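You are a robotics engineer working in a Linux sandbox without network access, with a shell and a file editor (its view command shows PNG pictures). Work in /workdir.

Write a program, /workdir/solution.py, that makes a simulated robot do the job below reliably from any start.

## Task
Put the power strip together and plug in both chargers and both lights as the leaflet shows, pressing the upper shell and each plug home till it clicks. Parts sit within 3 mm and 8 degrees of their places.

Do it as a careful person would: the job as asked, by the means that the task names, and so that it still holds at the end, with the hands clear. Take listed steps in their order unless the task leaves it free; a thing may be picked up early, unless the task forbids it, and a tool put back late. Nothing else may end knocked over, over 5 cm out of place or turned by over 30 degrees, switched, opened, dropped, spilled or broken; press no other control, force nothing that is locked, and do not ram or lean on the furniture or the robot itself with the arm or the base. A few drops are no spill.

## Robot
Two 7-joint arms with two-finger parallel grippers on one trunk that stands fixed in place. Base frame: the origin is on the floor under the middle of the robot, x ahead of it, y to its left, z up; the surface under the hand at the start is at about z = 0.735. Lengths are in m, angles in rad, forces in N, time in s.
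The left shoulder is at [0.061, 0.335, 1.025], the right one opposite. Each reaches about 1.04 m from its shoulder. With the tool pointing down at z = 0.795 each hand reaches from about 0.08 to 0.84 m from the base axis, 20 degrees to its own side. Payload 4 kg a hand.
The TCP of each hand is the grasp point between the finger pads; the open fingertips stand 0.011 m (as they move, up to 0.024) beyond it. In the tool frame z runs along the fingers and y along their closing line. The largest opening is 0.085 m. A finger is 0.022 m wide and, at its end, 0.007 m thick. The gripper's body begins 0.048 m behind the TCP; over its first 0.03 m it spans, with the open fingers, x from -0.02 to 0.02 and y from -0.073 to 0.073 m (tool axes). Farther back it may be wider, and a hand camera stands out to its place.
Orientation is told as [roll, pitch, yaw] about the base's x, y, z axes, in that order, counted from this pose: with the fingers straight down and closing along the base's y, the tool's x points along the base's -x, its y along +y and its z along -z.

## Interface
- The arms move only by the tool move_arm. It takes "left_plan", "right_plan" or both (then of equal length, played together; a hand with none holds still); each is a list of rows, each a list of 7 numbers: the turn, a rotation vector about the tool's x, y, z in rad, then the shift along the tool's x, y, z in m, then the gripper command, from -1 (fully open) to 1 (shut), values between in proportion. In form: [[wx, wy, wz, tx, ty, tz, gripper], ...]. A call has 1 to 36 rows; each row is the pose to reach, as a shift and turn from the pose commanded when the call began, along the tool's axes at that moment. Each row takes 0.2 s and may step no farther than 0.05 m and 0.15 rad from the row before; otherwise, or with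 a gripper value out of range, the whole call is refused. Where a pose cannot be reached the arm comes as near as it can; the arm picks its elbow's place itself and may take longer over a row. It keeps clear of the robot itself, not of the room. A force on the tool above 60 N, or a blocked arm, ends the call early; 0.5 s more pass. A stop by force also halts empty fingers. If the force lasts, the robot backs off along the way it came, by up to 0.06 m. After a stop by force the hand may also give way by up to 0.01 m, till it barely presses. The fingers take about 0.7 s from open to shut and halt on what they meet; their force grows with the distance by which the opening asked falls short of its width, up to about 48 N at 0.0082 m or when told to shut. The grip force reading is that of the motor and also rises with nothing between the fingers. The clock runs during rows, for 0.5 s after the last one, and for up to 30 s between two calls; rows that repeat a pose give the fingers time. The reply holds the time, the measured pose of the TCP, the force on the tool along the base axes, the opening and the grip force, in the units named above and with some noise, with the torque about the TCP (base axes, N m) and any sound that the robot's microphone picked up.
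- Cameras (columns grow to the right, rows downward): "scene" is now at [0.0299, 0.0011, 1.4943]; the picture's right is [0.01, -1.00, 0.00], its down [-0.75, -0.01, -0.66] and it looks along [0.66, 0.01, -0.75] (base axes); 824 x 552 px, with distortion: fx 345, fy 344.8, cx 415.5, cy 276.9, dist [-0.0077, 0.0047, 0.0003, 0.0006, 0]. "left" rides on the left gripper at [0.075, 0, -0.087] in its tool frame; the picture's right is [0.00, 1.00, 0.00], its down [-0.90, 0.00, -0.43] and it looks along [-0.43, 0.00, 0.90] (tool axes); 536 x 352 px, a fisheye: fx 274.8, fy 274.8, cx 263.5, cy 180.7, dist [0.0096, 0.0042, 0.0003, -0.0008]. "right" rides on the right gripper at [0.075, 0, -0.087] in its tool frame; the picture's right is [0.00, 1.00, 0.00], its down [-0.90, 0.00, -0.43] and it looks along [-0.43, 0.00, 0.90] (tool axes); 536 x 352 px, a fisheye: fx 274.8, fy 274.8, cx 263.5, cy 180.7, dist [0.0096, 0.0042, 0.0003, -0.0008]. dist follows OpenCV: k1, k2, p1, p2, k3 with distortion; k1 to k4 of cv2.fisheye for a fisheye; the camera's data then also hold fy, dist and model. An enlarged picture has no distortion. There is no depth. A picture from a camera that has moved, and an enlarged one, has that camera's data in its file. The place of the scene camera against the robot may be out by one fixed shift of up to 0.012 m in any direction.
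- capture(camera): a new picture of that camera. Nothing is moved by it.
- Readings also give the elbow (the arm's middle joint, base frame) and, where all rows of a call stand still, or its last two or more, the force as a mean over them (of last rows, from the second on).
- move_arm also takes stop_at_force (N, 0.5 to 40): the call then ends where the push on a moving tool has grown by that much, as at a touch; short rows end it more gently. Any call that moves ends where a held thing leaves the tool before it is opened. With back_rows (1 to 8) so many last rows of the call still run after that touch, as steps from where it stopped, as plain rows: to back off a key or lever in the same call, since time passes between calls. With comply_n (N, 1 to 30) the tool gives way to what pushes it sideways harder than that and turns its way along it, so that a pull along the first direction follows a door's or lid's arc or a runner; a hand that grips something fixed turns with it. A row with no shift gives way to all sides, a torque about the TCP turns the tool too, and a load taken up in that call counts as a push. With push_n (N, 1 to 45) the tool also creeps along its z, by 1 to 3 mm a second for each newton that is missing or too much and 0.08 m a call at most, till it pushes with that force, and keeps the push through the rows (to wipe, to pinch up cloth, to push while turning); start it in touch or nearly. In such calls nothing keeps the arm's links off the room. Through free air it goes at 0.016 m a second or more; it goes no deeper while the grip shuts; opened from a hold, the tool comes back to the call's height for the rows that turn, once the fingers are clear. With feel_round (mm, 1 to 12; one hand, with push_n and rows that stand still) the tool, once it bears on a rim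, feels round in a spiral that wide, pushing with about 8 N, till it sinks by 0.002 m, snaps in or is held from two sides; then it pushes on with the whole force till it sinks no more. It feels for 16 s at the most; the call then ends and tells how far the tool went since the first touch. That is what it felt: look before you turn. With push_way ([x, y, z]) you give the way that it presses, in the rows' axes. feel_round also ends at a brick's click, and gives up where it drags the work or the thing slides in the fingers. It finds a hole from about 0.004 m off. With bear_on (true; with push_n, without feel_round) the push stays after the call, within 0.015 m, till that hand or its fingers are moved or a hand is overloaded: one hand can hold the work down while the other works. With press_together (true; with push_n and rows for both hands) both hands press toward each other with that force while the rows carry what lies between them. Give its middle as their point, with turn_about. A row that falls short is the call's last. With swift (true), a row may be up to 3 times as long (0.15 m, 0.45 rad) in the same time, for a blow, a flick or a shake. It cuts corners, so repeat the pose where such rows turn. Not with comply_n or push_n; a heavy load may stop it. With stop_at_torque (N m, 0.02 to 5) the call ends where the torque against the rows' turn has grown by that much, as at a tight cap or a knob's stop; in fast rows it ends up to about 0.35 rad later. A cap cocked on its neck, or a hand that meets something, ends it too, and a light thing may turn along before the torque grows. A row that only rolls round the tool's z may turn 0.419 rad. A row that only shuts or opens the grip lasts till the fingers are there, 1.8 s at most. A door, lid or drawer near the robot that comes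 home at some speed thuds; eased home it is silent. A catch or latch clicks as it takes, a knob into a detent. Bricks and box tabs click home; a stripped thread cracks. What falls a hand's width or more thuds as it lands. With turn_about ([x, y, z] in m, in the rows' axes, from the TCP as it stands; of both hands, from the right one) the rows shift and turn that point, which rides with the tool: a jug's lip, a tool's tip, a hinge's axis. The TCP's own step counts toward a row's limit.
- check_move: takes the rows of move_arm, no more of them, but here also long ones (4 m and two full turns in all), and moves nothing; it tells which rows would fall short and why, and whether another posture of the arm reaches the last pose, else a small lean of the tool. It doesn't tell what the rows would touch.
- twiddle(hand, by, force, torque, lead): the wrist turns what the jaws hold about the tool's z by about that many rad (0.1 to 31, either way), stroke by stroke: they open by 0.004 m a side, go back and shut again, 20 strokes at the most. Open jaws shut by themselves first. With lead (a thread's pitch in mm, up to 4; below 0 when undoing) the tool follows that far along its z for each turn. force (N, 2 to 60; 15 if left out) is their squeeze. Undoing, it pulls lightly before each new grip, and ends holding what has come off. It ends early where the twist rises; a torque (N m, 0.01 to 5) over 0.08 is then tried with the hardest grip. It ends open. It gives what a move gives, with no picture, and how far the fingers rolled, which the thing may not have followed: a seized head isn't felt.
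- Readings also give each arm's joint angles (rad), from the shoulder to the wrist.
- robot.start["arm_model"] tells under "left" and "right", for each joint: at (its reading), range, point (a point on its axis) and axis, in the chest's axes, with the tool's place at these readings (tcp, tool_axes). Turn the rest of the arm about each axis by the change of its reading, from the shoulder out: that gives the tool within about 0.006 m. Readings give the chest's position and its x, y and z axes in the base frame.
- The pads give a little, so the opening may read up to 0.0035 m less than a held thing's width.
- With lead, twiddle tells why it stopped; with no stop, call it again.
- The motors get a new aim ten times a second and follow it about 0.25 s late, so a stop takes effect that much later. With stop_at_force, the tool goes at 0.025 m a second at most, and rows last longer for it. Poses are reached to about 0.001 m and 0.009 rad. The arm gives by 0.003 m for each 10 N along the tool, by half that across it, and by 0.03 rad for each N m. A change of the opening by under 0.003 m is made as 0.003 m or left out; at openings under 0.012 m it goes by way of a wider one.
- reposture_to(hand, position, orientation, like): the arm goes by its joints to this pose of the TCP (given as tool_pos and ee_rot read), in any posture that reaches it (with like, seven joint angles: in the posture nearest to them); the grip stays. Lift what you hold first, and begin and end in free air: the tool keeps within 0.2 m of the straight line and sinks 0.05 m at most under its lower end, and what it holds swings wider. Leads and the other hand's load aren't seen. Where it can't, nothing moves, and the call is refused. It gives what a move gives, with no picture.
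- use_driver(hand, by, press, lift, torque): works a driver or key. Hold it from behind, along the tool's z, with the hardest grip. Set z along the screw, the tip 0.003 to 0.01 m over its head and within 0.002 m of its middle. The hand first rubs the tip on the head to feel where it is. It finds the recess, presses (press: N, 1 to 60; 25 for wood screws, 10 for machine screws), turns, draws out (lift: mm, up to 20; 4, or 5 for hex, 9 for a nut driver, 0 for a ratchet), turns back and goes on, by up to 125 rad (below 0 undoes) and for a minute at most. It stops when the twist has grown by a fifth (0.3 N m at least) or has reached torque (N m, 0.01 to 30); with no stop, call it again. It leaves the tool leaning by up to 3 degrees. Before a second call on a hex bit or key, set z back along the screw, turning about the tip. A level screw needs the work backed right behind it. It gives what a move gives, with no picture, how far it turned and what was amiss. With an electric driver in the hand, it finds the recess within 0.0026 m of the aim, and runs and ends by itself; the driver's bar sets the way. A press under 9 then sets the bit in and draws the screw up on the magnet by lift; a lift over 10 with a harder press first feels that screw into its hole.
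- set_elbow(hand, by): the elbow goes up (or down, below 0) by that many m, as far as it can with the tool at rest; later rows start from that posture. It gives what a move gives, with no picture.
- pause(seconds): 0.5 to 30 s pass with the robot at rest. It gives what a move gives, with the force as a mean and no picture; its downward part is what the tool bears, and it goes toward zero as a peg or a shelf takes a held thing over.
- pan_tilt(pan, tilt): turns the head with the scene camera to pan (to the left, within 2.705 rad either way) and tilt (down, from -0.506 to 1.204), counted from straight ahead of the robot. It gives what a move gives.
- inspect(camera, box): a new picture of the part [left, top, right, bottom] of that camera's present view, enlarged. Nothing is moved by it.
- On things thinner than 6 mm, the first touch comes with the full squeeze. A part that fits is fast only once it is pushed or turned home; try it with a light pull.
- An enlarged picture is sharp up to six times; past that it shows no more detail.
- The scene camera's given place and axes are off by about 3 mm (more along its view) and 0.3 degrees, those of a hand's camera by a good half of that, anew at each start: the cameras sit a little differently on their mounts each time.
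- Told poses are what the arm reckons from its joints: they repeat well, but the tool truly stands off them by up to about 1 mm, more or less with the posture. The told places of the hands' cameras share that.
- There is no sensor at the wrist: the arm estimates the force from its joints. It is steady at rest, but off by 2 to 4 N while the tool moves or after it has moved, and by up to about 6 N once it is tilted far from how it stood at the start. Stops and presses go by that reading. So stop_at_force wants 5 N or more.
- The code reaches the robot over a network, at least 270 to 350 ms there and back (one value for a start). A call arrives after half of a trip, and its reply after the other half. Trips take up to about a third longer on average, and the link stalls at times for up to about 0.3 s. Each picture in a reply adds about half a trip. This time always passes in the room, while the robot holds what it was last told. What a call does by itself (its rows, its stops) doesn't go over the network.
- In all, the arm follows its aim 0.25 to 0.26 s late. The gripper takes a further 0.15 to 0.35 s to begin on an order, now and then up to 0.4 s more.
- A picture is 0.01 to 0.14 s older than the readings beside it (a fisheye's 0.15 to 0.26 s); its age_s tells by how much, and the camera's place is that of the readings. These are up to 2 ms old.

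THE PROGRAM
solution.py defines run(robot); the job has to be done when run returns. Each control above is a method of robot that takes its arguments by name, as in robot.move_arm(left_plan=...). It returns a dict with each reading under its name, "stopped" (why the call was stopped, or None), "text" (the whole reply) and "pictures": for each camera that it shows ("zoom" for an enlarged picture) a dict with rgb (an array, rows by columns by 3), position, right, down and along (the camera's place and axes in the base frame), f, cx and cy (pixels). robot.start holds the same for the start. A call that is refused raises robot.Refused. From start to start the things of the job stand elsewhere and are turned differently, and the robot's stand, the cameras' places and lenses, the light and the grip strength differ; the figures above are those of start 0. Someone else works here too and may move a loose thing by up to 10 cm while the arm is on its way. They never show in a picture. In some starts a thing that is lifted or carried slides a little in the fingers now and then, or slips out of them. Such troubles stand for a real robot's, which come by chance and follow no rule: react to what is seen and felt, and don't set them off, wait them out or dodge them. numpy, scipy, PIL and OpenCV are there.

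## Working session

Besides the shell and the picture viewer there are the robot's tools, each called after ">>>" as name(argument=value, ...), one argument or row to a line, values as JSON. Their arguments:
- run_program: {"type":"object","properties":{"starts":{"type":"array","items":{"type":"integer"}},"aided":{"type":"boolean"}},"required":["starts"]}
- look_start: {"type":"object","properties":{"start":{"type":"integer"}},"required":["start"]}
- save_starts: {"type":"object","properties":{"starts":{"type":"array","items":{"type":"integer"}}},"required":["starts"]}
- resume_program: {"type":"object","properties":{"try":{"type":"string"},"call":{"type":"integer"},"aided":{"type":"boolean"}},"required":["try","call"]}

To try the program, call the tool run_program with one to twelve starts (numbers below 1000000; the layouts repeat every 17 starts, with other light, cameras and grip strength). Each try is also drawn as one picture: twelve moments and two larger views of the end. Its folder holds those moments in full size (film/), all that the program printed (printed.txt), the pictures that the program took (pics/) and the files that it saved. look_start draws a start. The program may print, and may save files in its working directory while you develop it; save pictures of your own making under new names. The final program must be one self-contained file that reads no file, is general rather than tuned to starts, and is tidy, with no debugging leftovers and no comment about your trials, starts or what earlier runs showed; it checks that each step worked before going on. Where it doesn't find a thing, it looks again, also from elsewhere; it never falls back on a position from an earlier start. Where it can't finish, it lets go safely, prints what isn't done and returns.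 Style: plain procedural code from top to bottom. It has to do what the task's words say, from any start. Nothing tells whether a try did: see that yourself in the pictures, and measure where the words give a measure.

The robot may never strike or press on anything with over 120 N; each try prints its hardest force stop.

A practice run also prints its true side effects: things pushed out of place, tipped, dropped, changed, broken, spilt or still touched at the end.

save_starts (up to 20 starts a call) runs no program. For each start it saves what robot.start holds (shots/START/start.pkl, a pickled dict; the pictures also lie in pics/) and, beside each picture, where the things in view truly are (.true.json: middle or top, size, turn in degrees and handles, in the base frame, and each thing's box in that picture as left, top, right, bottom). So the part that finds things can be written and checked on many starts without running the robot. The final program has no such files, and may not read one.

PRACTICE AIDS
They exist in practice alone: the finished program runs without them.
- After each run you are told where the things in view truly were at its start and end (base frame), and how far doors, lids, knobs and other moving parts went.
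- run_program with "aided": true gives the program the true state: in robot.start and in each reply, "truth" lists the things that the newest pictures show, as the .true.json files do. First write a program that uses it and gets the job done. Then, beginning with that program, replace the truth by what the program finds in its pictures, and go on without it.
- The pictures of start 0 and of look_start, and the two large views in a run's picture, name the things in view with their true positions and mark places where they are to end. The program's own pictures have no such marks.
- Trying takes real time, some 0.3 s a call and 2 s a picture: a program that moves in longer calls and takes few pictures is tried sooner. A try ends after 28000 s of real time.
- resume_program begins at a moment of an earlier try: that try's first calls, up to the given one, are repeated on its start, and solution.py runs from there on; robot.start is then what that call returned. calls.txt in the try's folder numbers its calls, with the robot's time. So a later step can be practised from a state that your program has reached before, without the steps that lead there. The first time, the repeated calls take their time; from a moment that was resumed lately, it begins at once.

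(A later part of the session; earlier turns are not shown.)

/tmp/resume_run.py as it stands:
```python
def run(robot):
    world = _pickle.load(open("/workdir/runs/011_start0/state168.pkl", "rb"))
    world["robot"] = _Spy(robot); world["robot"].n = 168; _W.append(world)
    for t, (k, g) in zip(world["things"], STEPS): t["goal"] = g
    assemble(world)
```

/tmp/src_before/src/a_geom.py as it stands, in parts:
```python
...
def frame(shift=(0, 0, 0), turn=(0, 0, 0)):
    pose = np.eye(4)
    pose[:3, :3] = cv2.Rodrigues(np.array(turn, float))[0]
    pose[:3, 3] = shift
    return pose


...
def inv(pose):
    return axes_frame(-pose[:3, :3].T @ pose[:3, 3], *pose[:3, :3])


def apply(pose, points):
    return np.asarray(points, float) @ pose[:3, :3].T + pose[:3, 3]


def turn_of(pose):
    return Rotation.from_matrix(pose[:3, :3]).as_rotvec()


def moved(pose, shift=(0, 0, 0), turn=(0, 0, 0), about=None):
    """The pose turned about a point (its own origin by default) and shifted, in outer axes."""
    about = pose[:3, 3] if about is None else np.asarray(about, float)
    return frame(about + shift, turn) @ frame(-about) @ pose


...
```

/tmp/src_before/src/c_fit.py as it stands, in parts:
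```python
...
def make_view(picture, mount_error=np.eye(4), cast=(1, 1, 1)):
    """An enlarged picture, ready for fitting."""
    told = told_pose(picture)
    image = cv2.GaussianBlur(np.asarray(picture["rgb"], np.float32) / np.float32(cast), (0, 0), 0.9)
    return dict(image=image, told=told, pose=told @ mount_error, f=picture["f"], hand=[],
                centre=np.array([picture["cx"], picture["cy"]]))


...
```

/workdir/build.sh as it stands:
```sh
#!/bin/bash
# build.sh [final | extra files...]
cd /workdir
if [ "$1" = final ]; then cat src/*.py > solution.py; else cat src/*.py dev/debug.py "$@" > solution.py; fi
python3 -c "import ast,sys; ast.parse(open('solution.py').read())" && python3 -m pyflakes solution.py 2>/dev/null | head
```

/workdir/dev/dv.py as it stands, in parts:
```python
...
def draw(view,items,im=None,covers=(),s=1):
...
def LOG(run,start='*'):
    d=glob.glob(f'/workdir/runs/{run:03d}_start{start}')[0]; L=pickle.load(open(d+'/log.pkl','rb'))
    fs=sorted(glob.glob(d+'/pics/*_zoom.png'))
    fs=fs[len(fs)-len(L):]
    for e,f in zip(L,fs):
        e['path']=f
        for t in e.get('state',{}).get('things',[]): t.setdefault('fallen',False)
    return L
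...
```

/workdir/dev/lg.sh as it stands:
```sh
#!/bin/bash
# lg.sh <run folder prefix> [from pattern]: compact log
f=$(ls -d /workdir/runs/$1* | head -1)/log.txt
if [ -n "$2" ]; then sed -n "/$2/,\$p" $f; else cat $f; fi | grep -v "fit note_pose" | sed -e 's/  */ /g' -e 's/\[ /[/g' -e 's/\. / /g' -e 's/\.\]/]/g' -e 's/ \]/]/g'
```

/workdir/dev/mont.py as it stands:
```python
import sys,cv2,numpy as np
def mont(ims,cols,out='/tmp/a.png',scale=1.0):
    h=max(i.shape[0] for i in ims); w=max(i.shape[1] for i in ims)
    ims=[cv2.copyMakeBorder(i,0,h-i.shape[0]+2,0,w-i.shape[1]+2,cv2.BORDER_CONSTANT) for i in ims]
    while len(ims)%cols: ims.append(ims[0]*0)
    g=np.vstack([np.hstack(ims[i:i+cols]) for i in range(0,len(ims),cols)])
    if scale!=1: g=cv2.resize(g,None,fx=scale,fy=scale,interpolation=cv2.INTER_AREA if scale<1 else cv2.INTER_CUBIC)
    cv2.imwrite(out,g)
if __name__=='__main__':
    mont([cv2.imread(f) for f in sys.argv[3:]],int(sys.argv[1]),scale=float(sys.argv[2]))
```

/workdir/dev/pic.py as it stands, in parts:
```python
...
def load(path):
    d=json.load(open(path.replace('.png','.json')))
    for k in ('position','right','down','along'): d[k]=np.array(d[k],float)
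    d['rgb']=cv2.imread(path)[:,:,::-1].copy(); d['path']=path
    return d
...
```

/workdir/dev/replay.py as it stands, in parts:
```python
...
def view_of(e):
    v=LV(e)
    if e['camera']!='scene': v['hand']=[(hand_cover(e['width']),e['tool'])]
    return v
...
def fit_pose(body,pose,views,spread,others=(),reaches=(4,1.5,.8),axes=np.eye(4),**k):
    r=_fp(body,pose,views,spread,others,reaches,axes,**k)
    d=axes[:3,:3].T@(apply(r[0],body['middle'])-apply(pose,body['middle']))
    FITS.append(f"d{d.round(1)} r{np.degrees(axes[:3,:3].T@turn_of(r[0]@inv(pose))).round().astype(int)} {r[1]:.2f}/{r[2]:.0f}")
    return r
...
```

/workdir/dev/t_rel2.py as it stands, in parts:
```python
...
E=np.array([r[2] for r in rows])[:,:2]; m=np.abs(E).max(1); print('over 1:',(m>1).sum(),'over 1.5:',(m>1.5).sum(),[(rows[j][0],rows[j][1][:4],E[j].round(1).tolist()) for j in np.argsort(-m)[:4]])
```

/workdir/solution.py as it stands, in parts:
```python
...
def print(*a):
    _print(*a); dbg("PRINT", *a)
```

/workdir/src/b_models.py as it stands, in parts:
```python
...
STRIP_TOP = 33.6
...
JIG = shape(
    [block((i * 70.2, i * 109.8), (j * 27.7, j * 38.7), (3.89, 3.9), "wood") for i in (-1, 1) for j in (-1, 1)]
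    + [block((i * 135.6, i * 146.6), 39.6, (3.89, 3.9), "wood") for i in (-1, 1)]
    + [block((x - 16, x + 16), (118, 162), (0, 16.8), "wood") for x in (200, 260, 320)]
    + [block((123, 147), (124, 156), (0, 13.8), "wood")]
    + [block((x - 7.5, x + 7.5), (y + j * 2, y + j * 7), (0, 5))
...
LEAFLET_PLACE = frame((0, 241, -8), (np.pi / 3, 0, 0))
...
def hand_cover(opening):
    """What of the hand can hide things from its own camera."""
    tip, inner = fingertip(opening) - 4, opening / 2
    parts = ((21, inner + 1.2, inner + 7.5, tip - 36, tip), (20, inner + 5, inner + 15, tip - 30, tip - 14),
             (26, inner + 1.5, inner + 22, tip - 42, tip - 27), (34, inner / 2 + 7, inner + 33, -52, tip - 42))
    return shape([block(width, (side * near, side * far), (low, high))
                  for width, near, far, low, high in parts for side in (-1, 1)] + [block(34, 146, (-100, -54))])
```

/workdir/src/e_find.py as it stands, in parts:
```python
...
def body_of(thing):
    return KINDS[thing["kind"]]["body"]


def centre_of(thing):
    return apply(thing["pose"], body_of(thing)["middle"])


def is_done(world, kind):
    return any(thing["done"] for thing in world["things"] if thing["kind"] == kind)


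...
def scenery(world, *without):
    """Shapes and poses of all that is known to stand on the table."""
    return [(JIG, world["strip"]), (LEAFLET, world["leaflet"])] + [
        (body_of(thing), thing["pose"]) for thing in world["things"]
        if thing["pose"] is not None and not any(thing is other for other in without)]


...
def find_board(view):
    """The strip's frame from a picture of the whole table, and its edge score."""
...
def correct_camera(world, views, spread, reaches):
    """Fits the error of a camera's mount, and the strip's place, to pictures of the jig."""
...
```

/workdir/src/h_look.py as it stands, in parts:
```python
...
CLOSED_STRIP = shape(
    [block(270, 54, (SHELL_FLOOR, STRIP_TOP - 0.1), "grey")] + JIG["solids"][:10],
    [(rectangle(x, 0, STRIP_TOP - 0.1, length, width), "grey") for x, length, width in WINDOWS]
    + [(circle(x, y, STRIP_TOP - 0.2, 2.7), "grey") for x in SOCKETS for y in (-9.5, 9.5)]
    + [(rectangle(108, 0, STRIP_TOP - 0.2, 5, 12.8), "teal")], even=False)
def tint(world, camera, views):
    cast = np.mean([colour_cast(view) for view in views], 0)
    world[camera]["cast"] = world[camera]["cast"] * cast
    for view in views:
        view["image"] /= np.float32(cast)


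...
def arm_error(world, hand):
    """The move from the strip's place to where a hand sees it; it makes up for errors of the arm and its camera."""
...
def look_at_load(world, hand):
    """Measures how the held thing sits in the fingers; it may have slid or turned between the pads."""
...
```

```bash
cd /workdir; ./dev/lg.sh 022_start46 "== upper shell" | sed '/== green/,$d' | cut -c1-190; echo; ./dev/lg.sh 022_start50 "== upper shell" | sed '/== green/,$d' | cut -c1-190
```

```text
== upper shell (call 167)
 PLAN upper shell l worth 1.3 w54/68 tip [0 0 12] pick yaw 180 lean 0 r615 place yaw 90 lean 0 r628 1.3s
 #169 t332 l [671 363.2 821.2] e [0.1 -0.4 0.1] [4 1 -4] F [-2 1 0] w68.5 0N 
 #170 pic 49 left f 341 look_closely
 fit judge upper shell d [-1.6 2.5 -0.1] deg [0.1 -0.2 0.1] sc 0.71 sup 651
 fit judge upper shell d [1.4 -0.1 1] deg [-0.1 0 0] sc 0.80 sup 343
 LOOK upper shell True [669.4 366.2 758.5] tilt 0 /0 err [-0.6 1.2 -0.5] flat 0.3s
 #171 t334 l [669.6 366.1 808.6] e [0.2 -0.1 1.1] [2 1 2] F [-1 0 1] w68.5 0N 
 #172 t337 l [668.8 366.1 776.4] e [-0.6 -0.1 0.4] [2 3 2] F [-2 0 1] w68.0 0N 8.0 
 #173 t338 l [668.8 366.1 776.5] e [-0.6 -0.1 0.5] [2 3 2] F [-1 -1 3] w54.1 33N 
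 #174 t340 l [669.2 366.3 824.8] e [-0.2 0.1 0.5] [3 3 2] F [-2 0 -1] w54.1 33N 
 #175 t344 l [559.7 39.6 835] e [-0.5 -0.2 0.2] [-2 -3 0] F [0 -1 -2] w54.1 34N 
 #176 pic 50 left f 324 look_at_load
 fit look_at_load upper shell d [0.5 -0.4 -0.1] deg [-0.1 -0.1 -0] sc 0.62 sup 390
 fit look_at_load upper shell d [0.5 -0.4 -0.1] deg [-0.1 -0.1 -0] sc 0.62 sup 390
 LOAD [560.1 39.5 816.9] tilt 0 /0 err [0.1 1.5 -0.1] None
 #177 pic 51 left f 254 arm_error
 fit arm_error JIG d [-0 1.8 -0.3] deg [0.2 0.1 0] sc 0.52 sup 110
 #178 t348 l [609.6 40.4 834.6] e [-0.3 -0.5 -0.2] [-1 -5 0] F [-1 0 -1] w54.1 33N 
 #179 t350 l [609.3 40.6 818.9] e [-0.6 -0.3 -0] [-3 -5 0] F [-2 0 -1] w54.1 33N 8.0 
 #180 t355 l [609.8 40.8 781.9] e [-0.1 -0.1 4] [-3 -3 0] F [-2 2 2] w54.1 33N 8.0 STOP row 21 (left hand): touch; the 
 #181 t357 l [609.9 40.9 781.8] e [0.3 -0.5 5.1] [-3 -5 0] F [-2 2 8] w54.1 33N 
 #182 t359 l [610.6 40.9 781.5] e [1.3 -1 10] [-5 -5 0] F [-5 4 16] w54.1 33N 
 #183 t361 l [610.7 40.8 781.3] e [2.3 -2 15] [-5 -5 0] F [-3 4 21] w54.1 33N 
 #184 t363 l [611 40.8 781.1] e [3.1 -2.9 20] [-4 -6 0] F [-5 0 25] w54.1 34N 
 #185 t364 l [610.5 40.7 780] e [3.6 -3.1 24.1] [-7 -8 -1] F [-7 4 34] w54.1 34N heard: snap
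 #186 t367 l [610.6 40.7 780.3] e [0.7 -0.2 0.3] [-5 -3 0] F [0 1 0] w54.1 33N 
 #187 t368 l [610 40.4 780.1] e [0.1 -0.5 0.1] [1 -1 0] F [-1 1 0] w61.1 0N 
 #188 t370 l [609.6 40.8 825.2] e [-0.3 -0.1 0.1] [1 -1 0] F [-1 0 0] w61.1 0N 

== upper shell (call 161)
 PLAN upper shell l worth 1.2 w54/68 tip [0 0 12] pick yaw 180 lean 0 r616 place yaw 90 lean 0 r654 1.3s
 #163 t310 l [670.7 313.8 820.8] e [-0.1 -0.3 -0.3] [2 0 -1] F [-1 3 0] w68.4 0N 
 #164 pic 47 left f 340 look_closely
 fit judge upper shell d [-1.5 1 0.2] deg [0.2 0 -0.1] sc 0.78 sup 729
 fit judge upper shell d [1 -0 0.8] deg [-0.1 -0.1 0] sc 0.82 sup 352
 LOOK upper shell True [669.3 315.1 758.9] tilt 0 /0 err [-0.7 0.1 -0.1] flat 0.3s
 #165 t312 l [668.8 315.1 807.5] e [-0.5 0 -0.3] [0 0 1] F [-2 2 1] w68.4 0N 
 #166 t314 l [669 314.8 775.8] e [-0.3 -0.3 -0.5] [0 0 1] F [-1 2 0] w68.4 0N 8.0 
 #167 t316 l [669.1 314.9 776.3] e [-0.2 -0.2 -0] [2 -2 1] F [-1 1 -1] w53.9 46N 
 #168 t318 l [669 315.3 824] e [-0.3 0.2 0.3] [0 0 1] F [0 2 0] w53.9 0N 
PRINT Trouble: the upper shell slipped out of the fingers
 #170 t323 l [380.2 479.6 1000.6] e [0.2 -0.4 0.6] [0 1 1] F [0 0 -2] w44.9 0N 
== upper shell (call 170)
 #171 pic 48 scene f 1373 scene_views
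 #172 pic 49 scene f 1254 scene_views
 SURVEY upper shell [670.7 315 758.6] tilt 0 /0 err [0.7 -1 -0.4] flat
 SURVEYED 10.9s
 #173 t338 l [656.6 265 938.2] e [0.2 0.1 -0.2] [2 -3 -3] F [-1 4 -1] w84.7 0N 
 #174 pic 50 left f 398 look_closely
 fit judge upper shell d [-0.7 0.9 -0.3] deg [-0.3 0.1 -0.1] sc 0.73 sup 908
 fit judge upper shell d [-0.1 -0.1 0.4] deg [0.4 -0.2 -0.1] sc 0.72 sup 503
 LOOK upper shell True [670 315.8 758.5] tilt 0 /0 err [-0 -0.2 -0.5] flat 11.6s
 PLAN upper shell l worth 1.3 w54/68 tip [0 0 12] pick yaw 180 lean 0 r615 place yaw 90 lean 0 r654 0.4s
 #176 t355 l [670.1 315.8 821.5] e [0.1 -0 0.5] [-2 4 0] F [0 2 -1] w68.9 0N 
 #177 pic 51 left f 342 look_closely
 fit judge upper shell d [-0.9 -0.1 0] deg [0.1 0.1 -0.1] sc 0.79 sup 736
 fit judge upper shell d [1 -0 0.8] deg [-0.1 -0.1 0] sc 0.82 sup 354
 LOOK upper shell True [669.1 315.8 758.6] tilt 0 /0 err [-0.9 -0.2 -0.4] flat 14.1s
 #178 t371 l [669.5 315.3 807.6] e [0.4 -0.5 0] [-2 4 0] F [-1 1 1] w68.9 0N 
 #179 t373 l [668.4 315.7 775.3] e [-0.7 -0.1 -0.8] [-2 -4 0] F [-1 2 -1] w68.9 0N 8.0 
 #180 t375 l [668.5 315.5 775.8] e [-0.6 -0.3 -0.3] [0 -4 0] F [-2 2 2] w53.9 41N 
 #181 t376 l [668.6 315.9 823.6] e [-0.5 0.1 0.1] [0 -2 -2] F [0 1 -1] w53.9 40N 
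 #182 t381 l [560.3 -10.6 834.2] e [-0 -0.6 0.3] [1 0 1] F [0 2 -2] w53.9 40N 
 #183 pic 52 left f 324 look_at_load
 fit look_at_load upper shell d [-0.2 0.3 -0.4] deg [-0.2 0.2 0.2] sc 0.65 sup 403
 fit look_at_load upper shell d [-0.2 0.3 -0.4] deg [-0.2 0.2 0.2] sc 0.65 sup 403
 LOAD [560 -11.4 816.6] tilt 0 /0 err [-0 0.6 -0.4] None
 #184 pic 53 left f 250 arm_error
 fit arm_error JIG d [-1 0.3 -0.1] deg [0.1 0 -0.2] sc 0.56 sup 118
 #185 t384 l [609.7 -8.4 834.1] e [-0.4 0.8 0.1] [-4 -4 0] F [-1 4 0] w53.9 41N 
 #186 t386 l [610.2 -9.5 818.2] e [0.1 -0.3 -0.1] [-4 -4 0] F [-2 2 -2] w53.9 40N 8.0 
 #187 t391 l [610.4 -9.1 781.1] e [0.3 0.1 3.8] [-5 -4 0] F [-2 2 4] w53.9 41N 8.0 
 #188 t393 l [610.5 -9.3 781] e [0.6 0.3 8.9] [-5 -6 0] F [-3 4 11] w53.9 40N 
 #189 t395 l [610.8 -9.5 780.8] e [1.4 -0 13.9] [-5 -6 0] F [-4 5 18] w53.9 41N 
 #190 t397 l [610.7 -9.3 779.8] e [2 -0.2 18.1] [-5 -6 0] F [-6 7 27] w53.9 40N heard: snap
 #191 t398 l [610.7 -9.3 779.9] e [0.6 -0.1 0.1] [-5 -6 0] F [2 1 2] w53.9 40N 
 #192 t400 l [609.7 -9.5 780] e [-0.4 -0.3 0.2] [4 5 0] F [-1 4 1] w61.2 0N 
 #193 t402 l [610.2 -9.6 824.8] e [0.1 -0.4 -0.2] [2 1 0] F [0 2 0] w61.2 0N 
```

```bash
cd /workdir && cat resume.sh; cat > /tmp/x.py <<'E'
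def run(robot):
    print("\n".join(l for l in robot.start["text"].splitlines() if not l.startswith(("right","truth","chest")))[:700])
    for t in robot.start.get("truth") or []: print(t)
E
cp /tmp/x.py solution.py
```

```text
#!/bin/bash
# resume.sh <run folder name> <call> [extra files]: builds a solution that goes on from a saved state
cd /workdir
cat > /tmp/resume_run.py <<EOT
def run(robot):
    world = _pickle.load(open("/workdir/runs/$1/state$2.pkl", "rb"))
    world["robot"] = _Spy(robot); world["robot"].n = $2; _W.append(world)
    for t, (k, g) in zip(world["things"], STEPS): t["goal"] = g
    assemble(world)
EOT
shift; shift
./build.sh /tmp/resume_run.py "$@"
```

>>> resume_program(
  try="021_start46",
  call=193,
  aided=true,
)

```text
start 46: the program ran to its end; ended at 367 s after 0 calls; force stops 0; side effects: strip cover is still touched; picture: runs/023_start46/film.png
truly, at the start (base frame, m): brass contact bar middle [0.715, 0.055, 0.751], turned -90.0 degrees; brass contact bar middle [0.775, 0.055, 0.751], turned -90.0 degrees; overload breaker middle [0.58, 0.295, 0.76], turned -84.0 degrees; rocker module middle [0.59, 0.23, 0.761], turned -95.0 degrees; charging module middle [0.67, 0.285, 0.759], turned -86.0 degrees; socket insert middle [0.76, 0.28, 0.759], turned -87.0 degrees; socket insert middle [0.75, 0.2, 0.759], turned -96.0 degrees; socket insert middle [0.66, -0.314, 0.759], turned -82.0 degrees; upper shell middle [0.67, 0.365, 0.759], turned 0.0 degrees; green travel charger middle [0.796, -0.244, 0.756], turned -95.0 degrees; pink travel charger middle [0.714, -0.311, 0.756], turned -50.0 degrees; orange night light middle [0.668, -0.231, 0.759], turned 5.0 degrees; purple stick lamp middle [0.75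, -0.095, 0.777], turned -90.0 degrees; lower shell middle [0.61, 0.04, 0.75], turned -90.0 degrees; blue work board middle [0.67, 0.04, 0.748], turned -90.0 degrees
truly, at the end (base frame, m): brass contact bar middle [0.601, 0.027, 0.755], turned -90.0 degrees; brass contact bar middle [0.62, 0.027, 0.755], turned -90.0 degrees; overload breaker middle [0.611, 0.142, 0.764], turned -90.0 degrees; rocker module middle [0.611, 0.116, 0.765], turned -91.0 degrees; charging module middle [0.611, -0.069, 0.763], turned -90.0 degrees; socket insert middle [0.611, 0.075, 0.763], turned -90.0 degrees; socket insert middle [0.611, 0.027, 0.763], turned -90.0 degrees; socket insert middle [0.611, -0.021, 0.763], turned -90.0 degrees; upper shell middle [0.611, 0.037, 0.768], turned -90.0 degrees; green travel charger middle [0.796, -0.244, 0.756], turned -97.0 degrees; pink travel charger middle [0.714, -0.311, 0.756], turned -147.0 degrees; orange night light middle [0.668, -0.231, 0.759], turned 5.0 degrees; purple stick lamp middle [0.75, -0.095, 0.777], turned -90.0 degrees; lower shell middle [0.611, 0.039, 0.75], turned -90.0 degrees; blue work board middle [0.67, 0.04, 0.748], turned -90.0 degrees; teal pyjama shorts middle [0.731, 0.125, 0.635], its own corners (two of the hem, then the upper outer ends) [[0.49, 0.44, 0.639], [0.497, -0.195, 0.639], [0.975, -0.071, 0.639], [0.97, 0.323, 0.644]], the middle of its top edge [0.973, 0.128, 0.635], 100% lying open
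'centre': [0.601, 0.027, 0.755], 'size': [0.147, 0.003, 0.014], 'yaw': -90.0, 'tilt': 0, 'foot_top_z': [0.748, 0.761]}
{'name': 'brass contact bar', 'centre': [0.62, 0.027, 0.755], 'size': [0.147, 0.003, 0.014], 'yaw': -90.0, 'tilt': 0, 'foot_top_z': [0.748, 0.761]}
{'name': 'overload breaker', 'centre': [0.611, 0.142, 0.764], 'size': [0.014, 0.04, 0.033], 'yaw': -90.0, 'tilt': 0, 'foot_top_z': [0.748, 0.781]}
{'name': 'rocker module', 'centre': [0.611, 0.116, 0.765], 'size': [0.022, 0.04, 0.034], 'yaw': -91.0, 'tilt': 0, 'foot_top_z': [0.748, 0.781]}
{'name': 'charging module', 'centre': [0.611, -0.069, 0.763], 'size': [0.03, 0.04, 0.03], 'yaw': -90.0, 'tilt': 1, 'foot_top_z': [0.748, 0.778]}
{'name': 'socket insert', 'centre': [0.611, 0.075, 0.763], 'size': [0.04, 0.04, 0.03], 'yaw': -90.0, 'tilt': 0, 'foot_top_z': [0.748, 0.778]}
{'name': 'socket insert', 'centre': [0.611, 0.027, 0.763], 'size': [0.04, 0.04, 0.03], 'yaw': -90.0, 'tilt': 0, 'foot_top_z': [0.748, 0.778]}
{'name': 'socket insert', 'centre': [0.611, -0.021, 0.763], 'size': [0.04, 0.04, 0.03], 'yaw': -90.0, 'tilt': 0, 'foot_top_z': [0.748, 0.778]}
{'name': 'upper shell', 'centre': [0.611, 0.036, 0.768], 'size': [0.27, 0.054, 0.03], 'yaw': -90.0, 'tilt': 1, 'foot_top_z': [0.751, 0.786]}
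{'name': 'green travel charger', 'centre': [0.796, -0.244, 0.756], 'size': [0.024, 0.036, 0.055], 'yaw': -97.0, 'tilt': 90, 'foot_top_z': [0.744, 0.768]}
{'name': 'pink travel charger', 'centre': [0.714, -0.311, 0.756], 'size': [0.024, 0.036, 0.055], 'yaw': -149.0, 'tilt': 90, 'foot_top_z': [0.744, 0.768]}
{'name': 'orange night light', 'centre': [0.668, -0.231, 0.759], 'size': [0.03, 0.036, 0.059], 'yaw': 5.0, 'tilt': 90, 'foot_top_z': [0.744, 0.774]}
{'name': 'purple stick lamp', 'centre': [0.75, -0.095, 0.777], 'size': [0.012, 0.02, 0.061], 'yaw': -90.0, 'tilt': 0, 'foot_top_z': [0.747, 0.808]}
{'name': 'lower shell', 'centre': [0.611, 0.039, 0.75], 'size': [0.27, 0.054, 0.012], 'yaw': -90.0, 'tilt': 0, 'foot_top_z': [0.744, 0.756]}
{'name': 'blue work board', 'centre': [0.67, 0.04, 0.748], 'size': [0.74, 0.3, 0.026], 'yaw': -90.0, 'tilt': 0, 'foot_top_z': [0.735, 0.761]}
{'name': 'teal pyjama shorts', 'centre': [0.731, 0.125, 0.635], 'corners': [[0.497, -0.195, 0.639], [0.975, -0.071, 0.639], [0.97, 0.323, 0.644], [0.49, 0.44, 0.639]], 'top_z': 0.651, 'own_corners': [[0.49, 0.44, 0.639], [0.497, -0.195, 0.639], [0.975, -0.071, 0.639], [0.97, 0.323, 0.644]], 'lies_open': 1.0, 'neck': [0.973, 0.128, 0.635]}
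```

```bash
cd /workdir && cat dev/replay.py; cat > /tmp/t.py <<'E'
exec(open('/workdir/dev/dv.py').read())
L=LOG(22,46); e=L[50]; w=e['state']; arm=w['left']
def use(n):
    v=make_view(load(f'/workdir/runs/021_start46/pics/{n:03d}_zoom.png'),e['err'],e['cast'])
    arm['pose']=v['told']@inv(arm['mount']); v['hand']=[(hand_cover(arm['width']),arm['pose'])]
    return v
ims=[]
t=arm['load']; keep=t['pose']
v=use(208); p,sc,su=fit_pose(body_of(t),arm['origin'],[v],(3,3,3,8,8,8),(),(6,2.5,1,.8)); print('pick',apply(p,body_of(t)['middle']),sc,su,arm['pose'][:3,3])
v=use(215); enlarge=lambda *a,**k: v
print('grasp before',arm['grasp'][:3,3]); look_at_load(w,'left'); print('after',arm['grasp'][:3,3],np.degrees(turn_of(arm['grasp'])),centre_of(t),arm['pose'][:3,3])
ims.append(draw(v,[(body_of(t),t['pose'])]))
v=use(216); E=arm_error(w,'left'); print(apply(E,w['strip'][:3,3]),w['strip'][:3,3],np.degrees(turn_of(E)))
ims.append(draw(v,[(JIG,E@w['strip'])]))
mont(ims,2,scale=1.5)
E
python3 /tmp/t.py
```

```text
# replay.py TAG run:start[:pic,pic]... : runs the looking function again on logged pictures
exec(open('/workdir/dev/dv.py').read())
import time,copy
NAMES={'contact bar':'brass contact bar','green charger':'green travel charger','pink charger':'pink travel charger','night light':'orange night light','stick lamp':'purple stick lamp'}
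def view_of(e):
    v=LV(e)
    if e['camera']!='scene': v['hand']=[(hand_cover(e['width']),e['tool'])]
    return v
def vs_truth(t,e):
    if t['pose'] is None: return 'NONE'
    c=centre_of(t); tilt=np.degrees(np.arccos(np.clip(t['pose'][2,2],-1,1)))
    cand=[x for x in e['truth'] or [] if x['name']==NAMES.get(t['kind'],t['kind'])]
    if not cand: return f"{c.round(1)} tilt {tilt:.0f}"
    b=min(cand,key=lambda x:np.linalg.norm(1000*np.array(x['centre'])-c))
    return f"err {(c-1000*np.array(b['centre'])).round(1)} tilt {tilt:.0f}/{b['tilt']}"
FITS=[]
_fp=fit_pose
def fit_pose(body,pose,views,spread,others=(),reaches=(4,1.5,.8),axes=np.eye(4),**k):
    r=_fp(body,pose,views,spread,others,reaches,axes,**k)
    d=axes[:3,:3].T@(apply(r[0],body['middle'])-apply(pose,body['middle']))
    FITS.append(f"d{d.round(1)} r{np.degrees(axes[:3,:3].T@turn_of(r[0]@inv(pose))).round().astype(int)} {r[1]:.2f}/{r[2]:.0f}")
    return r
def entries(args,tag):
    for a in args:
        p=a.split(':'); L=LOG(int(p[0]),p[1])
        for i,e in enumerate(L):
            if e['tag']==tag and (len(p)<3 or str(i) in p[2].split(',')): yield f"{p[0]}:{p[1]}:{i}",e
def squeeze(s): return re.sub(r'\[ ','[',re.sub(' +',' ',s))
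if __name__=='__main__':
    tag=sys.argv[1]; ims=[]
    for name,e in entries(sys.argv[2:],tag):
        w=copy.deepcopy(e['state']); v=view_of(e); enlarge=lambda *a,**k: v; FITS.clear(); h=e['camera']; t0=time.time()
        try:
            if tag=='look_at_load':
                t=w[h]['load']; look_at_load(w,h); print(squeeze(f"{name} {t['kind']} {vs_truth(t,e)} | "+' | '.join(FITS)))
            if tag=='look_closely':
                who,kind,p0,_=e['fits'][0]
                t=min([t for t in w['things'] if t['kind']==kind and t['pose'] is not None],key=lambda t:off_by(t['pose'],p0)[0])
                look_closely(w,h,t); print(squeeze(f"{name} {t['kind']} {vs_truth(t,e)} {t['flat']} {len(FITS)} fits {time.time()-t0:.1f}s"))
            ims.append(draw(v,[(body_of(t),t['pose'])],cv2.imread(e['path']),covers_in(v,[])))
        except Trouble as x: print(name,'TROUBLE',x,FITS[:3]); ims.append(cv2.imread(e['path']))
    if len(ims)<=12: mont(ims,min(3,len(ims)),scale=0.9)
pick [669.21 366.04 758.64] 0.7119759013045709 646.8900703433474 [671.36 362.47 820.53]
grasp before [-0.56 -0.   32.78]
after [-0.88 -0.14 31.69] [-180.     -0.22    0.31] [560.84  39.75 816.54] [560.61  40.63 833.48]
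[610.36  40.78 744.11] [610.24  39.24 743.99] [0.17 0.03 0.06]
```

View /tmp/a.png

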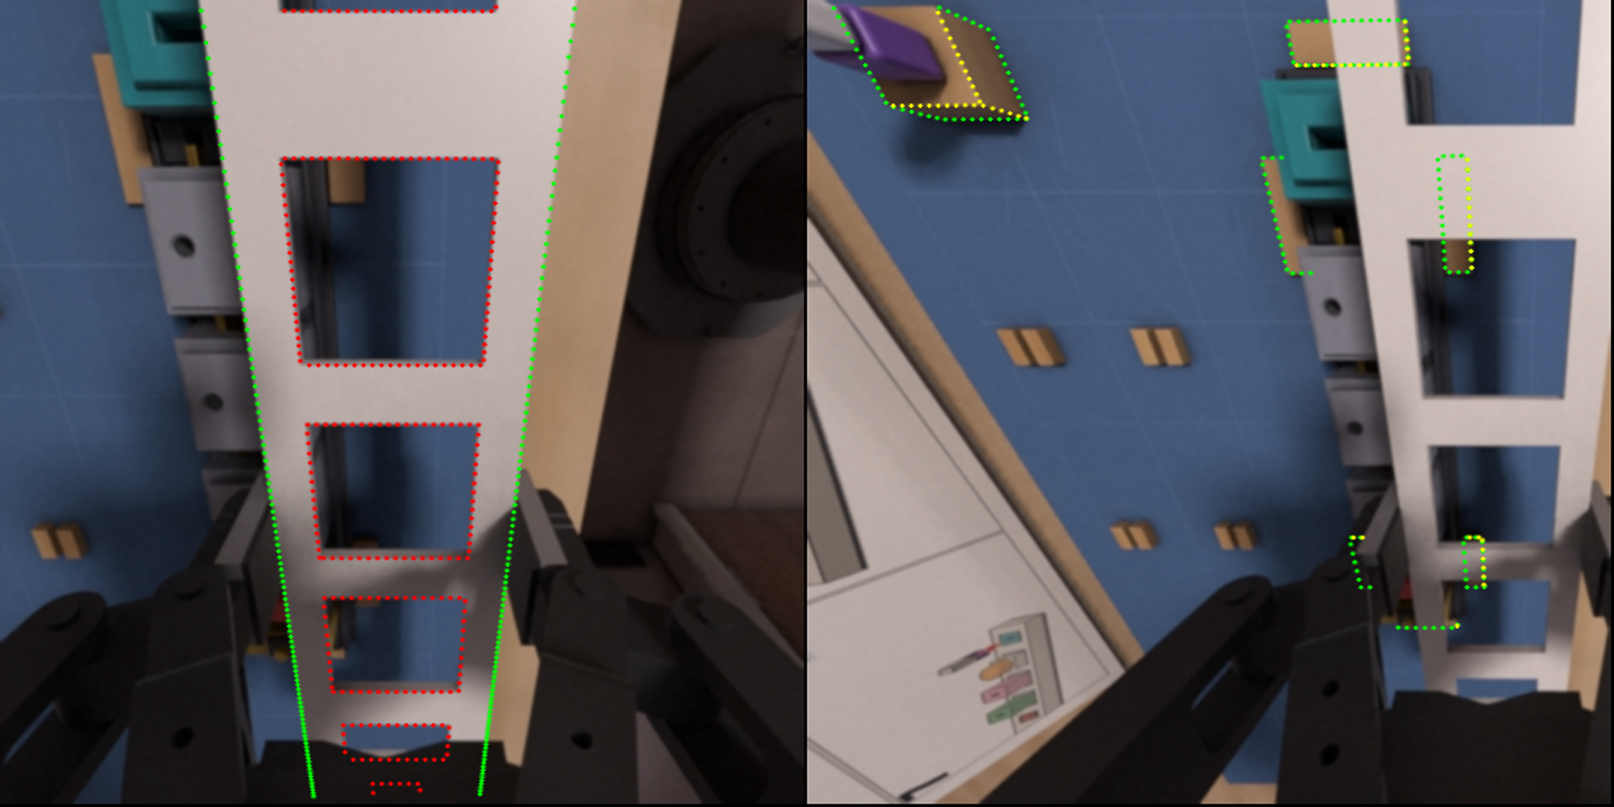

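```bash
cd /workdir && head -12 runs/023_start46/printed.txt; cat > solution.py <<'E'
def run(robot):
    print("\n".join(l for l in robot.start["text"].splitlines() if not l.startswith(("right","truth","chest")))[:500])
    for t in robot.start.get("truth") or []:
        if "shell" in t["name"]: print(t)
E
```

```text
clock: 366.5
left_tool_pos: [0.6111, 0.0383, 0.7743]
left_ee_rot: [-0.003, 0.014, 1.568]
left_wrist_force: [-1.1, -0.7, 4.0]
left_torque: [-0.16, -0.16, 0.12]
left_grip_width: 0.0541
left_gripper_force: 39.8
left_joint angles: [0.419, 1.011, -0.134, 1.126, 0.122, 1.005, 1.018]
left_elbow: [0.388, 0.1899, 1.2489]
left joints allow a turn about the tool's z of: [2.443, -4.712]
head pan, tilt: [-0.002, 0.866]
{'name': 'brass contact bar', 'centre': [0.601, 0.027, 0.755], 'size': [0.147, 0.003, 0.014], 'yaw': -90.0, 'tilt': 0, 'foot_top_z': [0.748, 0.761]}
```

>>> resume_program(
  try="021_start46",
  call=185,
  aided=true,
)

```text
start 46: the program ran to its end; ended at 351 s after 0 calls; force stops 0; side effects: strip cover is still touched; picture: runs/024_start46/film.png
truly, at the start (base frame, m): brass contact bar middle [0.715, 0.055, 0.751], turned -90.0 degrees; brass contact bar middle [0.775, 0.055, 0.751], turned -90.0 degrees; overload breaker middle [0.58, 0.295, 0.76], turned -84.0 degrees; rocker module middle [0.59, 0.23, 0.761], turned -95.0 degrees; charging module middle [0.67, 0.285, 0.759], turned -86.0 degrees; socket insert middle [0.76, 0.28, 0.759], turned -87.0 degrees; socket insert middle [0.75, 0.2, 0.759], turned -96.0 degrees; socket insert middle [0.66, -0.314, 0.759], turned -82.0 degrees; upper shell middle [0.67, 0.365, 0.759], turned 0.0 degrees; green travel charger middle [0.796, -0.244, 0.756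], turned -95.0 degrees; pink travel charger middle [0.714, -0.311, 0.756], turned -50.0 degrees; orange night light middle [0.668, -0.231, 0.759], turned 5.0 degrees; purple stick lamp middle [0.75, -0.095, 0.777], turned -90.0 degrees; lower shell middle [0.61, 0.04, 0.75], turned -90.0 degrees; blue work board middle [0.67, 0.04, 0.748], turned -90.0 degrees
truly, at the end (base frame, m): brass contact bar middle [0.6, 0.027, 0.755], turned -90.0 degrees; brass contact bar middle [0.619, 0.027, 0.755], turned -90.0 degrees; overload breaker middle [0.611, 0.143, 0.764], turned -90.0 degrees; rocker module middle [0.61, 0.116, 0.765], turned -91.0 degrees; charging module middle [0.61, -0.069, 0.763], turned -90.0 degrees; socket insert middle [0.61, 0.075, 0.763], turned -90.0 degrees; socket insert middle [0.61, 0.027, 0.763], turned -90.0 degrees; socket insert middle [0.61, -0.02, 0.763], turned -90.0 degrees; upper shell middle [0.61, 0.037, 0.768], turned -90.0 degrees; green travel charger middle [0.796, -0.244, 0.756], turned -97.0 degrees; pink travel charger middle [0.714, -0.311, 0.756], turned -167.0 degrees; orange night light middle [0.668, -0.231, 0.759], turned 5.0 degrees; purple stick lamp middle [0.75, -0.095, 0.777], turned -90.0 degrees; lower shell middle [0.61, 0.039, 0.75], turned -90.0 degrees; blue work board middle [0.67, 0.04, 0.748], turned -90.0 degrees; teal pyjama shorts middle [0.731, 0.125, 0.635], its own corners (two of the hem, then the upper outer ends) [[0.49, 0.44, 0.639], [0.497, -0.195, 0.639], [0.975, -0.071, 0.639], [0.97, 0.323, 0.644]], the middle of its top edge [0.973, 0.128, 0.635], 100% lying open
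clock: 351.1
left_tool_pos: [0.6107, 0.039, 0.7851]
left_ee_rot: [-0.002, -0.009, 1.566]
left_wrist_force: [0.1, -0.1, 1.6]
left_torque: [0.2, 0.13, -0.01]
left_grip_width: 0.0541
left_gripper_force: 32.3
left_joint angles: [0.435, 1.002, -0.12, 1.105, 0.127, 1.045, 1.011]
left_elbow: [0.383, 0.1859, 1.2519]
left joints allow a turn about the tool's z of: [2.443, -4.712]
head pan, tilt: [-0.002, 0.866]
stopped in row 20 (left hand): the force on the tool changed by as much as was asked; the comm
{'name': 'upper shell', 'centre': [0.611, 0.037, 0.768], 'size': [0.27, 0.054, 0.03], 'yaw': -90.0, 'tilt': 1, 'foot_top_z': [0.751, 0.786]}
{'name': 'lower shell', 'centre': [0.61, 0.039, 0.75], 'size': [0.27, 0.054, 0.012], 'yaw': -90.0, 'tilt': 0, 'foot_top_z': [0.744, 0.756]}
```

```bash
cd /workdir && cat > /tmp/t.py <<'E'
exec(open('/workdir/dev/dv.py').read())
exec(open('/workdir/runs/021_start46/solution.py').read())
L=LOG(22,46); e=L[50]; w=e['state']; arm=w['left']
print('022 strip',w['strip'][:3,3],np.degrees(turn_of(w['strip'])),'err',e['err'][:3,3],np.degrees(turn_of(e['err'])))
P=sorted(glob.glob('/workdir/runs/021_start46/pics/*_zoom.png'))
vs=[make_view(load(p)) for p in P[:9]]
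w2=dict(things=[],scene=dict(cast=np.ones(3)),left=dict(cast=np.ones(3)),right=dict(cast=np.ones(3)))
tint(w2,'scene',vs[:1]); w2['strip']=find_board(vs[0])[0]; w2['leaflet']=w2['strip']@LEAFLET_PLACE
for h,v in (('left',vs[3:6]),('right',vs[6:9])):
    for x in v: x['hand']=[(hand_cover(85),x['told']@inv(w[h]['mount']))]
    tint(w2,h,v); m,w2['strip'],sc=correct_camera(w2,v,(2, 2, 2, 0.3, 0.3, 0.3, 8, 8, 1),(12, 5, 2, 2, 1, 1, 0.7, 0.7)); w2[h]['err']=m
    print(h,m[:3,3],np.degrees(turn_of(m)),w2['strip'][:3,3],np.degrees(turn_of(w2['strip'])),sc)
w['strip']=w2['strip']
def use(n):
    v=make_view(load(f'/workdir/runs/021_start46/pics/{n:03d}_zoom.png'),w2['left']['err'],w2['left']['cast'])
    arm['pose']=v['told']@inv(arm['mount']); v['hand']=[(hand_cover(arm['width']),arm['pose'])]
    return v
t=arm['load']
_fp=fit_pose
def fit_pose(*a,**k):
    r=_fp(*a,**k); print('   fit',r[1:]); return r
v=use(215); enlarge=lambda *a,**k: v
print('grasp before',arm['grasp'][:3,3]); look_at_load(w,'left'); print('after',arm['grasp'][:3,3],np.degrees(turn_of(arm['grasp'])),centre_of(t),arm['pose'][:3,3])
v=use(216); E=arm_error(w,'left'); print(apply(E,w['strip'][:3,3]),w['strip'][:3,3],np.degrees(turn_of(E)))
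print('home',(E@w['strip']@frame(t['goal'])@arm['grasp'])[:3,3])
E
python3 /tmp/t.py; grep -A1 "^18[0-6] " runs/021_start46/calls.txt | head -3; sed -n 1,14p runs/024_start46/printed.txt | cut -c1-400 | grep stopped; cat dev/t_rel2.py
```

```text
022 strip [610.24  39.24 743.99] [ -0.    -0.01 -89.95] err [2.57 0.07 1.79] [0.07 0.03 0.01]
left [ 2.35 -0.08  1.53] [ 0.05  0.13 -0.28] [610.51  40.76 743.99] [ -0.    -0.01 -89.73] 0.5369072528246576
right [ 0.28 -1.29 -0.48] [ 0.1  -0.06  0.06] [610.71  39.17 743.99] [ -0.    -0.01 -90.23] 0.5770808063951779
grasp before [-0.56 -0.   32.78]
   fit (np.float64(0.6182025265571172), np.float64(385.0957823787254))
   fit (np.float64(0.6182493087328093), np.float64(385.17196858071486))
after [-1.08 -0.02 31.49] [179.98  -0.24  -0.27] [560.74  39.56 816.74] [560.61  40.63 833.48]
   fit (np.float64(0.29477672495824014), np.float64(39.5938224167431))
[611.27  38.55 743.91] [610.71  39.17 743.99] [-0.11 -0.08  0.07]
home [611.19  39.71 779.4 ]
180 341.4 s move_arm
181 341.8 s inspect
182 342.5 s inspect
stopped in row 20 (left hand): the force on the tool changed by as much as was asked; the comm
# whole chain offline: calibrate -> load fit -> arm_error, with the present src
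exec(open('/workdir/dev/t_rel.py').read().rsplit("if __name__",1)[0])
for a in sys.argv[1:]: exec(open(a).read())
def recalibrate(L):
    W=L[-1]['state']; cal=[e for e in L if e['tag']=='calibrate']; w=copy.deepcopy(cal[0]['state']); w['robot']=None
    for h in HANDS:
        vs=[raw(e,W[h]['cast']) for e in cal if e['camera']==h]
        w[h]['mount_error'],w['strip'],sc=correct_camera(w,vs,*CAL)
    return w
if 'CAL' not in globals(): CAL=((2,2,2,.3,.3,.3,8,8,1),(12,5,2,1,.7))
rows=[]; cals={}; M=[]
for name,L,i in cases([14,17]):
    key=name.rsplit(':',1)[0]
    if key not in cals:
        cals[key]=c=recalibrate(L); M.append(np.r_[c['left']['mount_error'][:3,3],c['right']['mount_error'][:3,3],c['strip'][0,3]-610,c['strip'][1,3]-y0_of(L),np.degrees(turn_of(c['strip'])[2])+90])
    c=cals[key]; e=L[i]; w=copy.deepcopy(e['state']); h=e['camera']; t=w[h]['load']; tr=true_of(L[i-1],t)
    if tr is None: continue
    for x in w['things']:
        if x['done']: x['pose']=c['strip']@inv(w['strip'])@x['pose']
    w['strip']=c['strip']
    def mk(e):
        v=view_of(e); v['pose']=v['told']@c[h]['mount_error']; return v
    enlarge=lambda *a,**k: mk(L[i-1]); look_at_load(w,h)
    enlarge=lambda *a,**k: mk(e); g=apply(arm_error(w,h)@w['strip'],t['goal'])
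    S=frame((610,y0_of(L),744),(0,0,-QUARTER)); away=-unit(e['tool'][:3,0]*(1,1,0))
    r=centre_of(t)-tr-(g-apply(S,t['goal']))
    rows.append((name,t['kind'],r,r@away))
print('mounts, strip',np.mean(M,0).round(2),np.std(M,0).round(2))
for kind in list(KINDS)+['all']:
    R=np.array([np.r_[r[2],r[3]] for r in rows if kind in('all',r[1])]); print(f"{kind:17s}",squeeze(f"{R.mean(0).round(1)} {R.std(0).round(2)}"))
E=np.array([r[2] for r in rows])[:,:2]; m=np.abs(E).max(1); print('over 1:',(m>1).sum(),'over 1.5:',(m>1.5).sum(),[(rows[j][0],rows[j][1][:4],E[j].round(1).tolist()) for j in np.argsort(-m)[:4]])
```

```bash
cd /workdir && python3 - <<'E'
import re,glob,numpy as np,collections
S=collections.defaultdict(list)
for f in sorted(glob.glob('runs/01[478]_*/log.txt')+glob.glob('runs/022_*/log.txt')):
    kind=None; seq=None
    for l in open(f):
        if l.startswith('== '): kind=l[3:].split(' (')[0]; seq=None
        m=re.search(r'fit arm_error \S+ d \[(.*?)\].*sc (\S+) sup (\S+)',l)
        if m: S[kind].append((float(m[2]),float(m[3]),*map(float,m[1].split()))); seq=[]
        m=re.search(r'#\d+ t\d+ . \[(.*?)\] e \[(.*?)\].* F \[(.*?)\]',l)
        if m and seq is not None and kind=='upper shell':
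            seq.append((float(m[1].split()[2]),float(m[2].split()[2]),int(m[3].split()[2])))
            if 'heard' in l:
                home=seq[2][0]-seq[2][1]+3
                print(f[5:16],' '.join(f'{z-home:.1f}/{F}' for z,e,F in seq[2:])); seq=None
for k,v in S.items():
    v=np.array(v); print(f'{k:17s}',len(v),'score',np.percentile(v[:,0],[0,10,50]).round(2),'sup',np.percentile(v[:,1],[0,10,50]).round(),'d mean',v[:,2:].mean(0).round(1),'sd',v[:,2:].std(0).round(1),'max',np.abs(v[:,2:]).max(0))
E
```

```text
014_start13 1.2/7 1.0/13 0.0/19
014_start16 1.4/4 1.3/11 1.4/18 1.2/24 1.1/27 0.0/34
014_start2/ 1.1/1 1.0/9 0.6/16 -0.2/21
014_start3/ 0.9/6 0.8/11 0.6/19 0.4/26 -1.2/32
014_start6/ 1.4/4 1.3/12 1.4/20 1.3/26 0.1/31
014_start8/ 1.2/2 1.1/9 1.0/16 0.9/22 0.5/29 -0.8/34
017_start18 1.4/3 1.3/10 1.3/18 0.3/24
017_start19 1.6/7 1.5/14 1.6/22 0.4/28
017_start21 1.8/2 1.6/9 1.5/17 1.4/24 1.1/31 -2.5/34
017_start22 1.4/2 1.3/10 1.2/17 1.1/24 0.1/28
017_start23 1.8/7 1.7/13 1.6/19 0.4/26
017_start24 1.0/7 0.8/14 0.0/20
017_start27 1.4/6 1.3/13 1.1/19 0.2/26
017_start28 2.6/-2 1.9/3 1.7/11 0.6/17
017_start29 1.4/1 1.3/8 1.2/15 1.0/22 0.0/28
017_start31 0.8/4 0.6/11 0.5/18 -0.4/22
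017_start32 1.4/3 1.3/10 1.1/18 1.0/24 0.0/30
018_start35 0.4/4 0.3/12 0.1/20 -0.2/26 -2.5/32
018_start36 1.2/7 1.1/13 1.0/22 0.0/27
018_start37 1.0/4 0.9/16 0.6/20 0.4/27 -1.2/31
018_start38 0.5/6 0.4/14 -0.9/20
018_start39 1.3/2 1.2/9 1.1/16 1.1/21 -0.1/26
022_start46 1.0/2 0.9/8 0.6/16 0.4/21 0.2/25 -0.9/34
022_start50 0.8/4 0.7/11 0.5/18 -0.5/27
022_start55 0.5/1 0.4/8 0.3/16 -0.6/22
contact bar       54 score [0.49 0.51 0.56] sup [201. 242. 276.] d mean [-0.1  0.3  0.1] sd [0.6 0.7 0.3] max [1.4 2.1 1. ]
overload breaker  29 score [0.43 0.45 0.49] sup [102. 231. 260.] d mean [-0.1  0.3 -0.1] sd [0.7 0.8 0.3] max [1.6 1.8 0.6]
rocker module     32 score [0.4  0.44 0.51] sup [45. 52. 60.] d mean [ 0.  -0.3 -0. ] sd [0.7 0.5 0.1] max [1.5 1.2 0.4]
charging module   30 score [0.35 0.52 0.55] sup [136. 196. 303.] d mean [ 0.1 -0.1 -0.2] sd [0.4 0.7 0.3] max [0.9 1.8 0.8]
socket insert     81 score [0.4  0.46 0.53] sup [ 36.  69. 151.] d mean [ 0.   0.  -0.1] sd [0.5 0.7 0.2] max [1.4 1.8 0.6]
upper shell       52 score [0.32 0.43 0.52] sup [ 27.  50. 118.] d mean [ 0.1  0.3 -0. ] sd [0.4 0.8 0.2] max [1.4 1.8 0.5]
green charger     24 score [0.44 0.48 0.55] sup [259. 291. 563.] d mean [ 0.6 -0.5  0.3] sd [0.6 0.7 0.3] max [2.1 1.5 1. ]
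pink charger      23 score [0.5  0.53 0.55] sup [335. 354. 408.] d mean [ 0.2 -0.4  0.2] sd [0.5 0.6 0.3] max [1.4 1.4 0.8]
night light       23 score [0.43 0.5  0.68] sup [273. 355. 396.] d mean [ 0.1 -0.1  0.2] sd [0.5 0.5 0.3] max [0.9 1.1 0.9]
stick lamp        23 score [0.54 0.55 0.59] sup [661. 669. 740.] d mean [-0.2  0.   0.3] sd [0.4 0.3 0.4] max [0.9 0.5 1.1]
```

```bash
cd /workdir && cat > dev/t_armerr.py <<'E'
exec(open('/workdir/dev/replay.py').read().split("FITS=[]")[0])
def variant(w,view,strip,sets,spread=(1.5, 1.5, 0.5, 0.6, 0.6, 0.6),starts=((0,0,0),)):
    closed=is_done(w,'upper shell')
    others=[(b,p) for b,p in scenery(w)[2:] if not closed or apply(inv(strip),p[:3,3])[2]>STRIP_TOP-3]
    body=CLOSED_STRIP if closed else JIG; about=view['pose'][:3,3]
    fits=[fit_pose(body,moved(strip,s),[view],spread,others,r,about=about) for r in sets for s in starts]
    return max(fits,key=lambda f:f[2])
V={'old':dict(sets=[(2.5,1,.7,.7)]),'wide':dict(sets=[(4.5,2,1,.7,.7)]),'both':dict(sets=[(2.5,1,.7,.7),(4.5,2,1,.7,.7)]),
   'grid':dict(sets=[(2.5,1,.7,.7)],starts=[(0,0,0),(2,2,0),(2,-2,0),(-2,2,0),(-2,-2,0)])}
rng=np.random.default_rng(0); R={k:[] for k in V}; K=[]
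for a in sys.argv[1:]:
    r,s=a.split(':')
    for e in LOG(int(r),s):
        if e['tag']!='arm_error': continue
        w=e['state']; v=view_of(e); t=w[e['camera']]['load']; ref=variant(w,v,w['strip'],**V['both'])[0]; g=apply(ref,t['goal'])
        for i in range(6 if t['kind']=='upper shell' else 1):
            st=moved(ref,(*rng.uniform(-2.8,2.8,2),0),(0,0,rng.normal()*0.004)); K.append(t['kind'])
            for k in V:
                p,sc,su=variant(w,v,st,**V[k]); R[k].append(np.r_[np.abs(apply(p,t['goal'])-g)[:2].max(),sc])
K=np.array(K)
for k in V:
    x=np.array(R[k]); print(k,len(x),'median %.2f'%np.median(x[:,0]),'>1:',(x[:,0]>1).sum(),[(K[i][:6],*x[i].round(2).tolist()) for i in np.nonzero(x[:,0]>1)[0]][:12])
E
python3 dev/t_armerr.py 22:46 22:55 > /tmp/o1 & python3 dev/t_armerr.py 22:50 22:46 > /tmp/o2; wait; cat /tmp/o1 /tmp/o2
```

```text
old 36 median 0.12 >1: 4 [('upper ', 1.14, 0.33), ('socket', 1.9, 0.3), ('upper ', 1.5, 0.29), ('upper ', 1.27, 0.27)]
wide 36 median 0.10 >1: 0 []
both 36 median 0.10 >1: 0 []
grid 36 median 0.08 >1: 0 []
old 37 median 0.12 >1: 4 [('chargi', 1.63, 0.3), ('socket', 1.75, 0.51), ('upper ', 1.94, 0.28), ('upper ', 1.19, 0.28)]
wide 37 median 0.12 >1: 0 []
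both 37 median 0.11 >1: 0 []
grid 37 median 0.08 >1: 0 []
```

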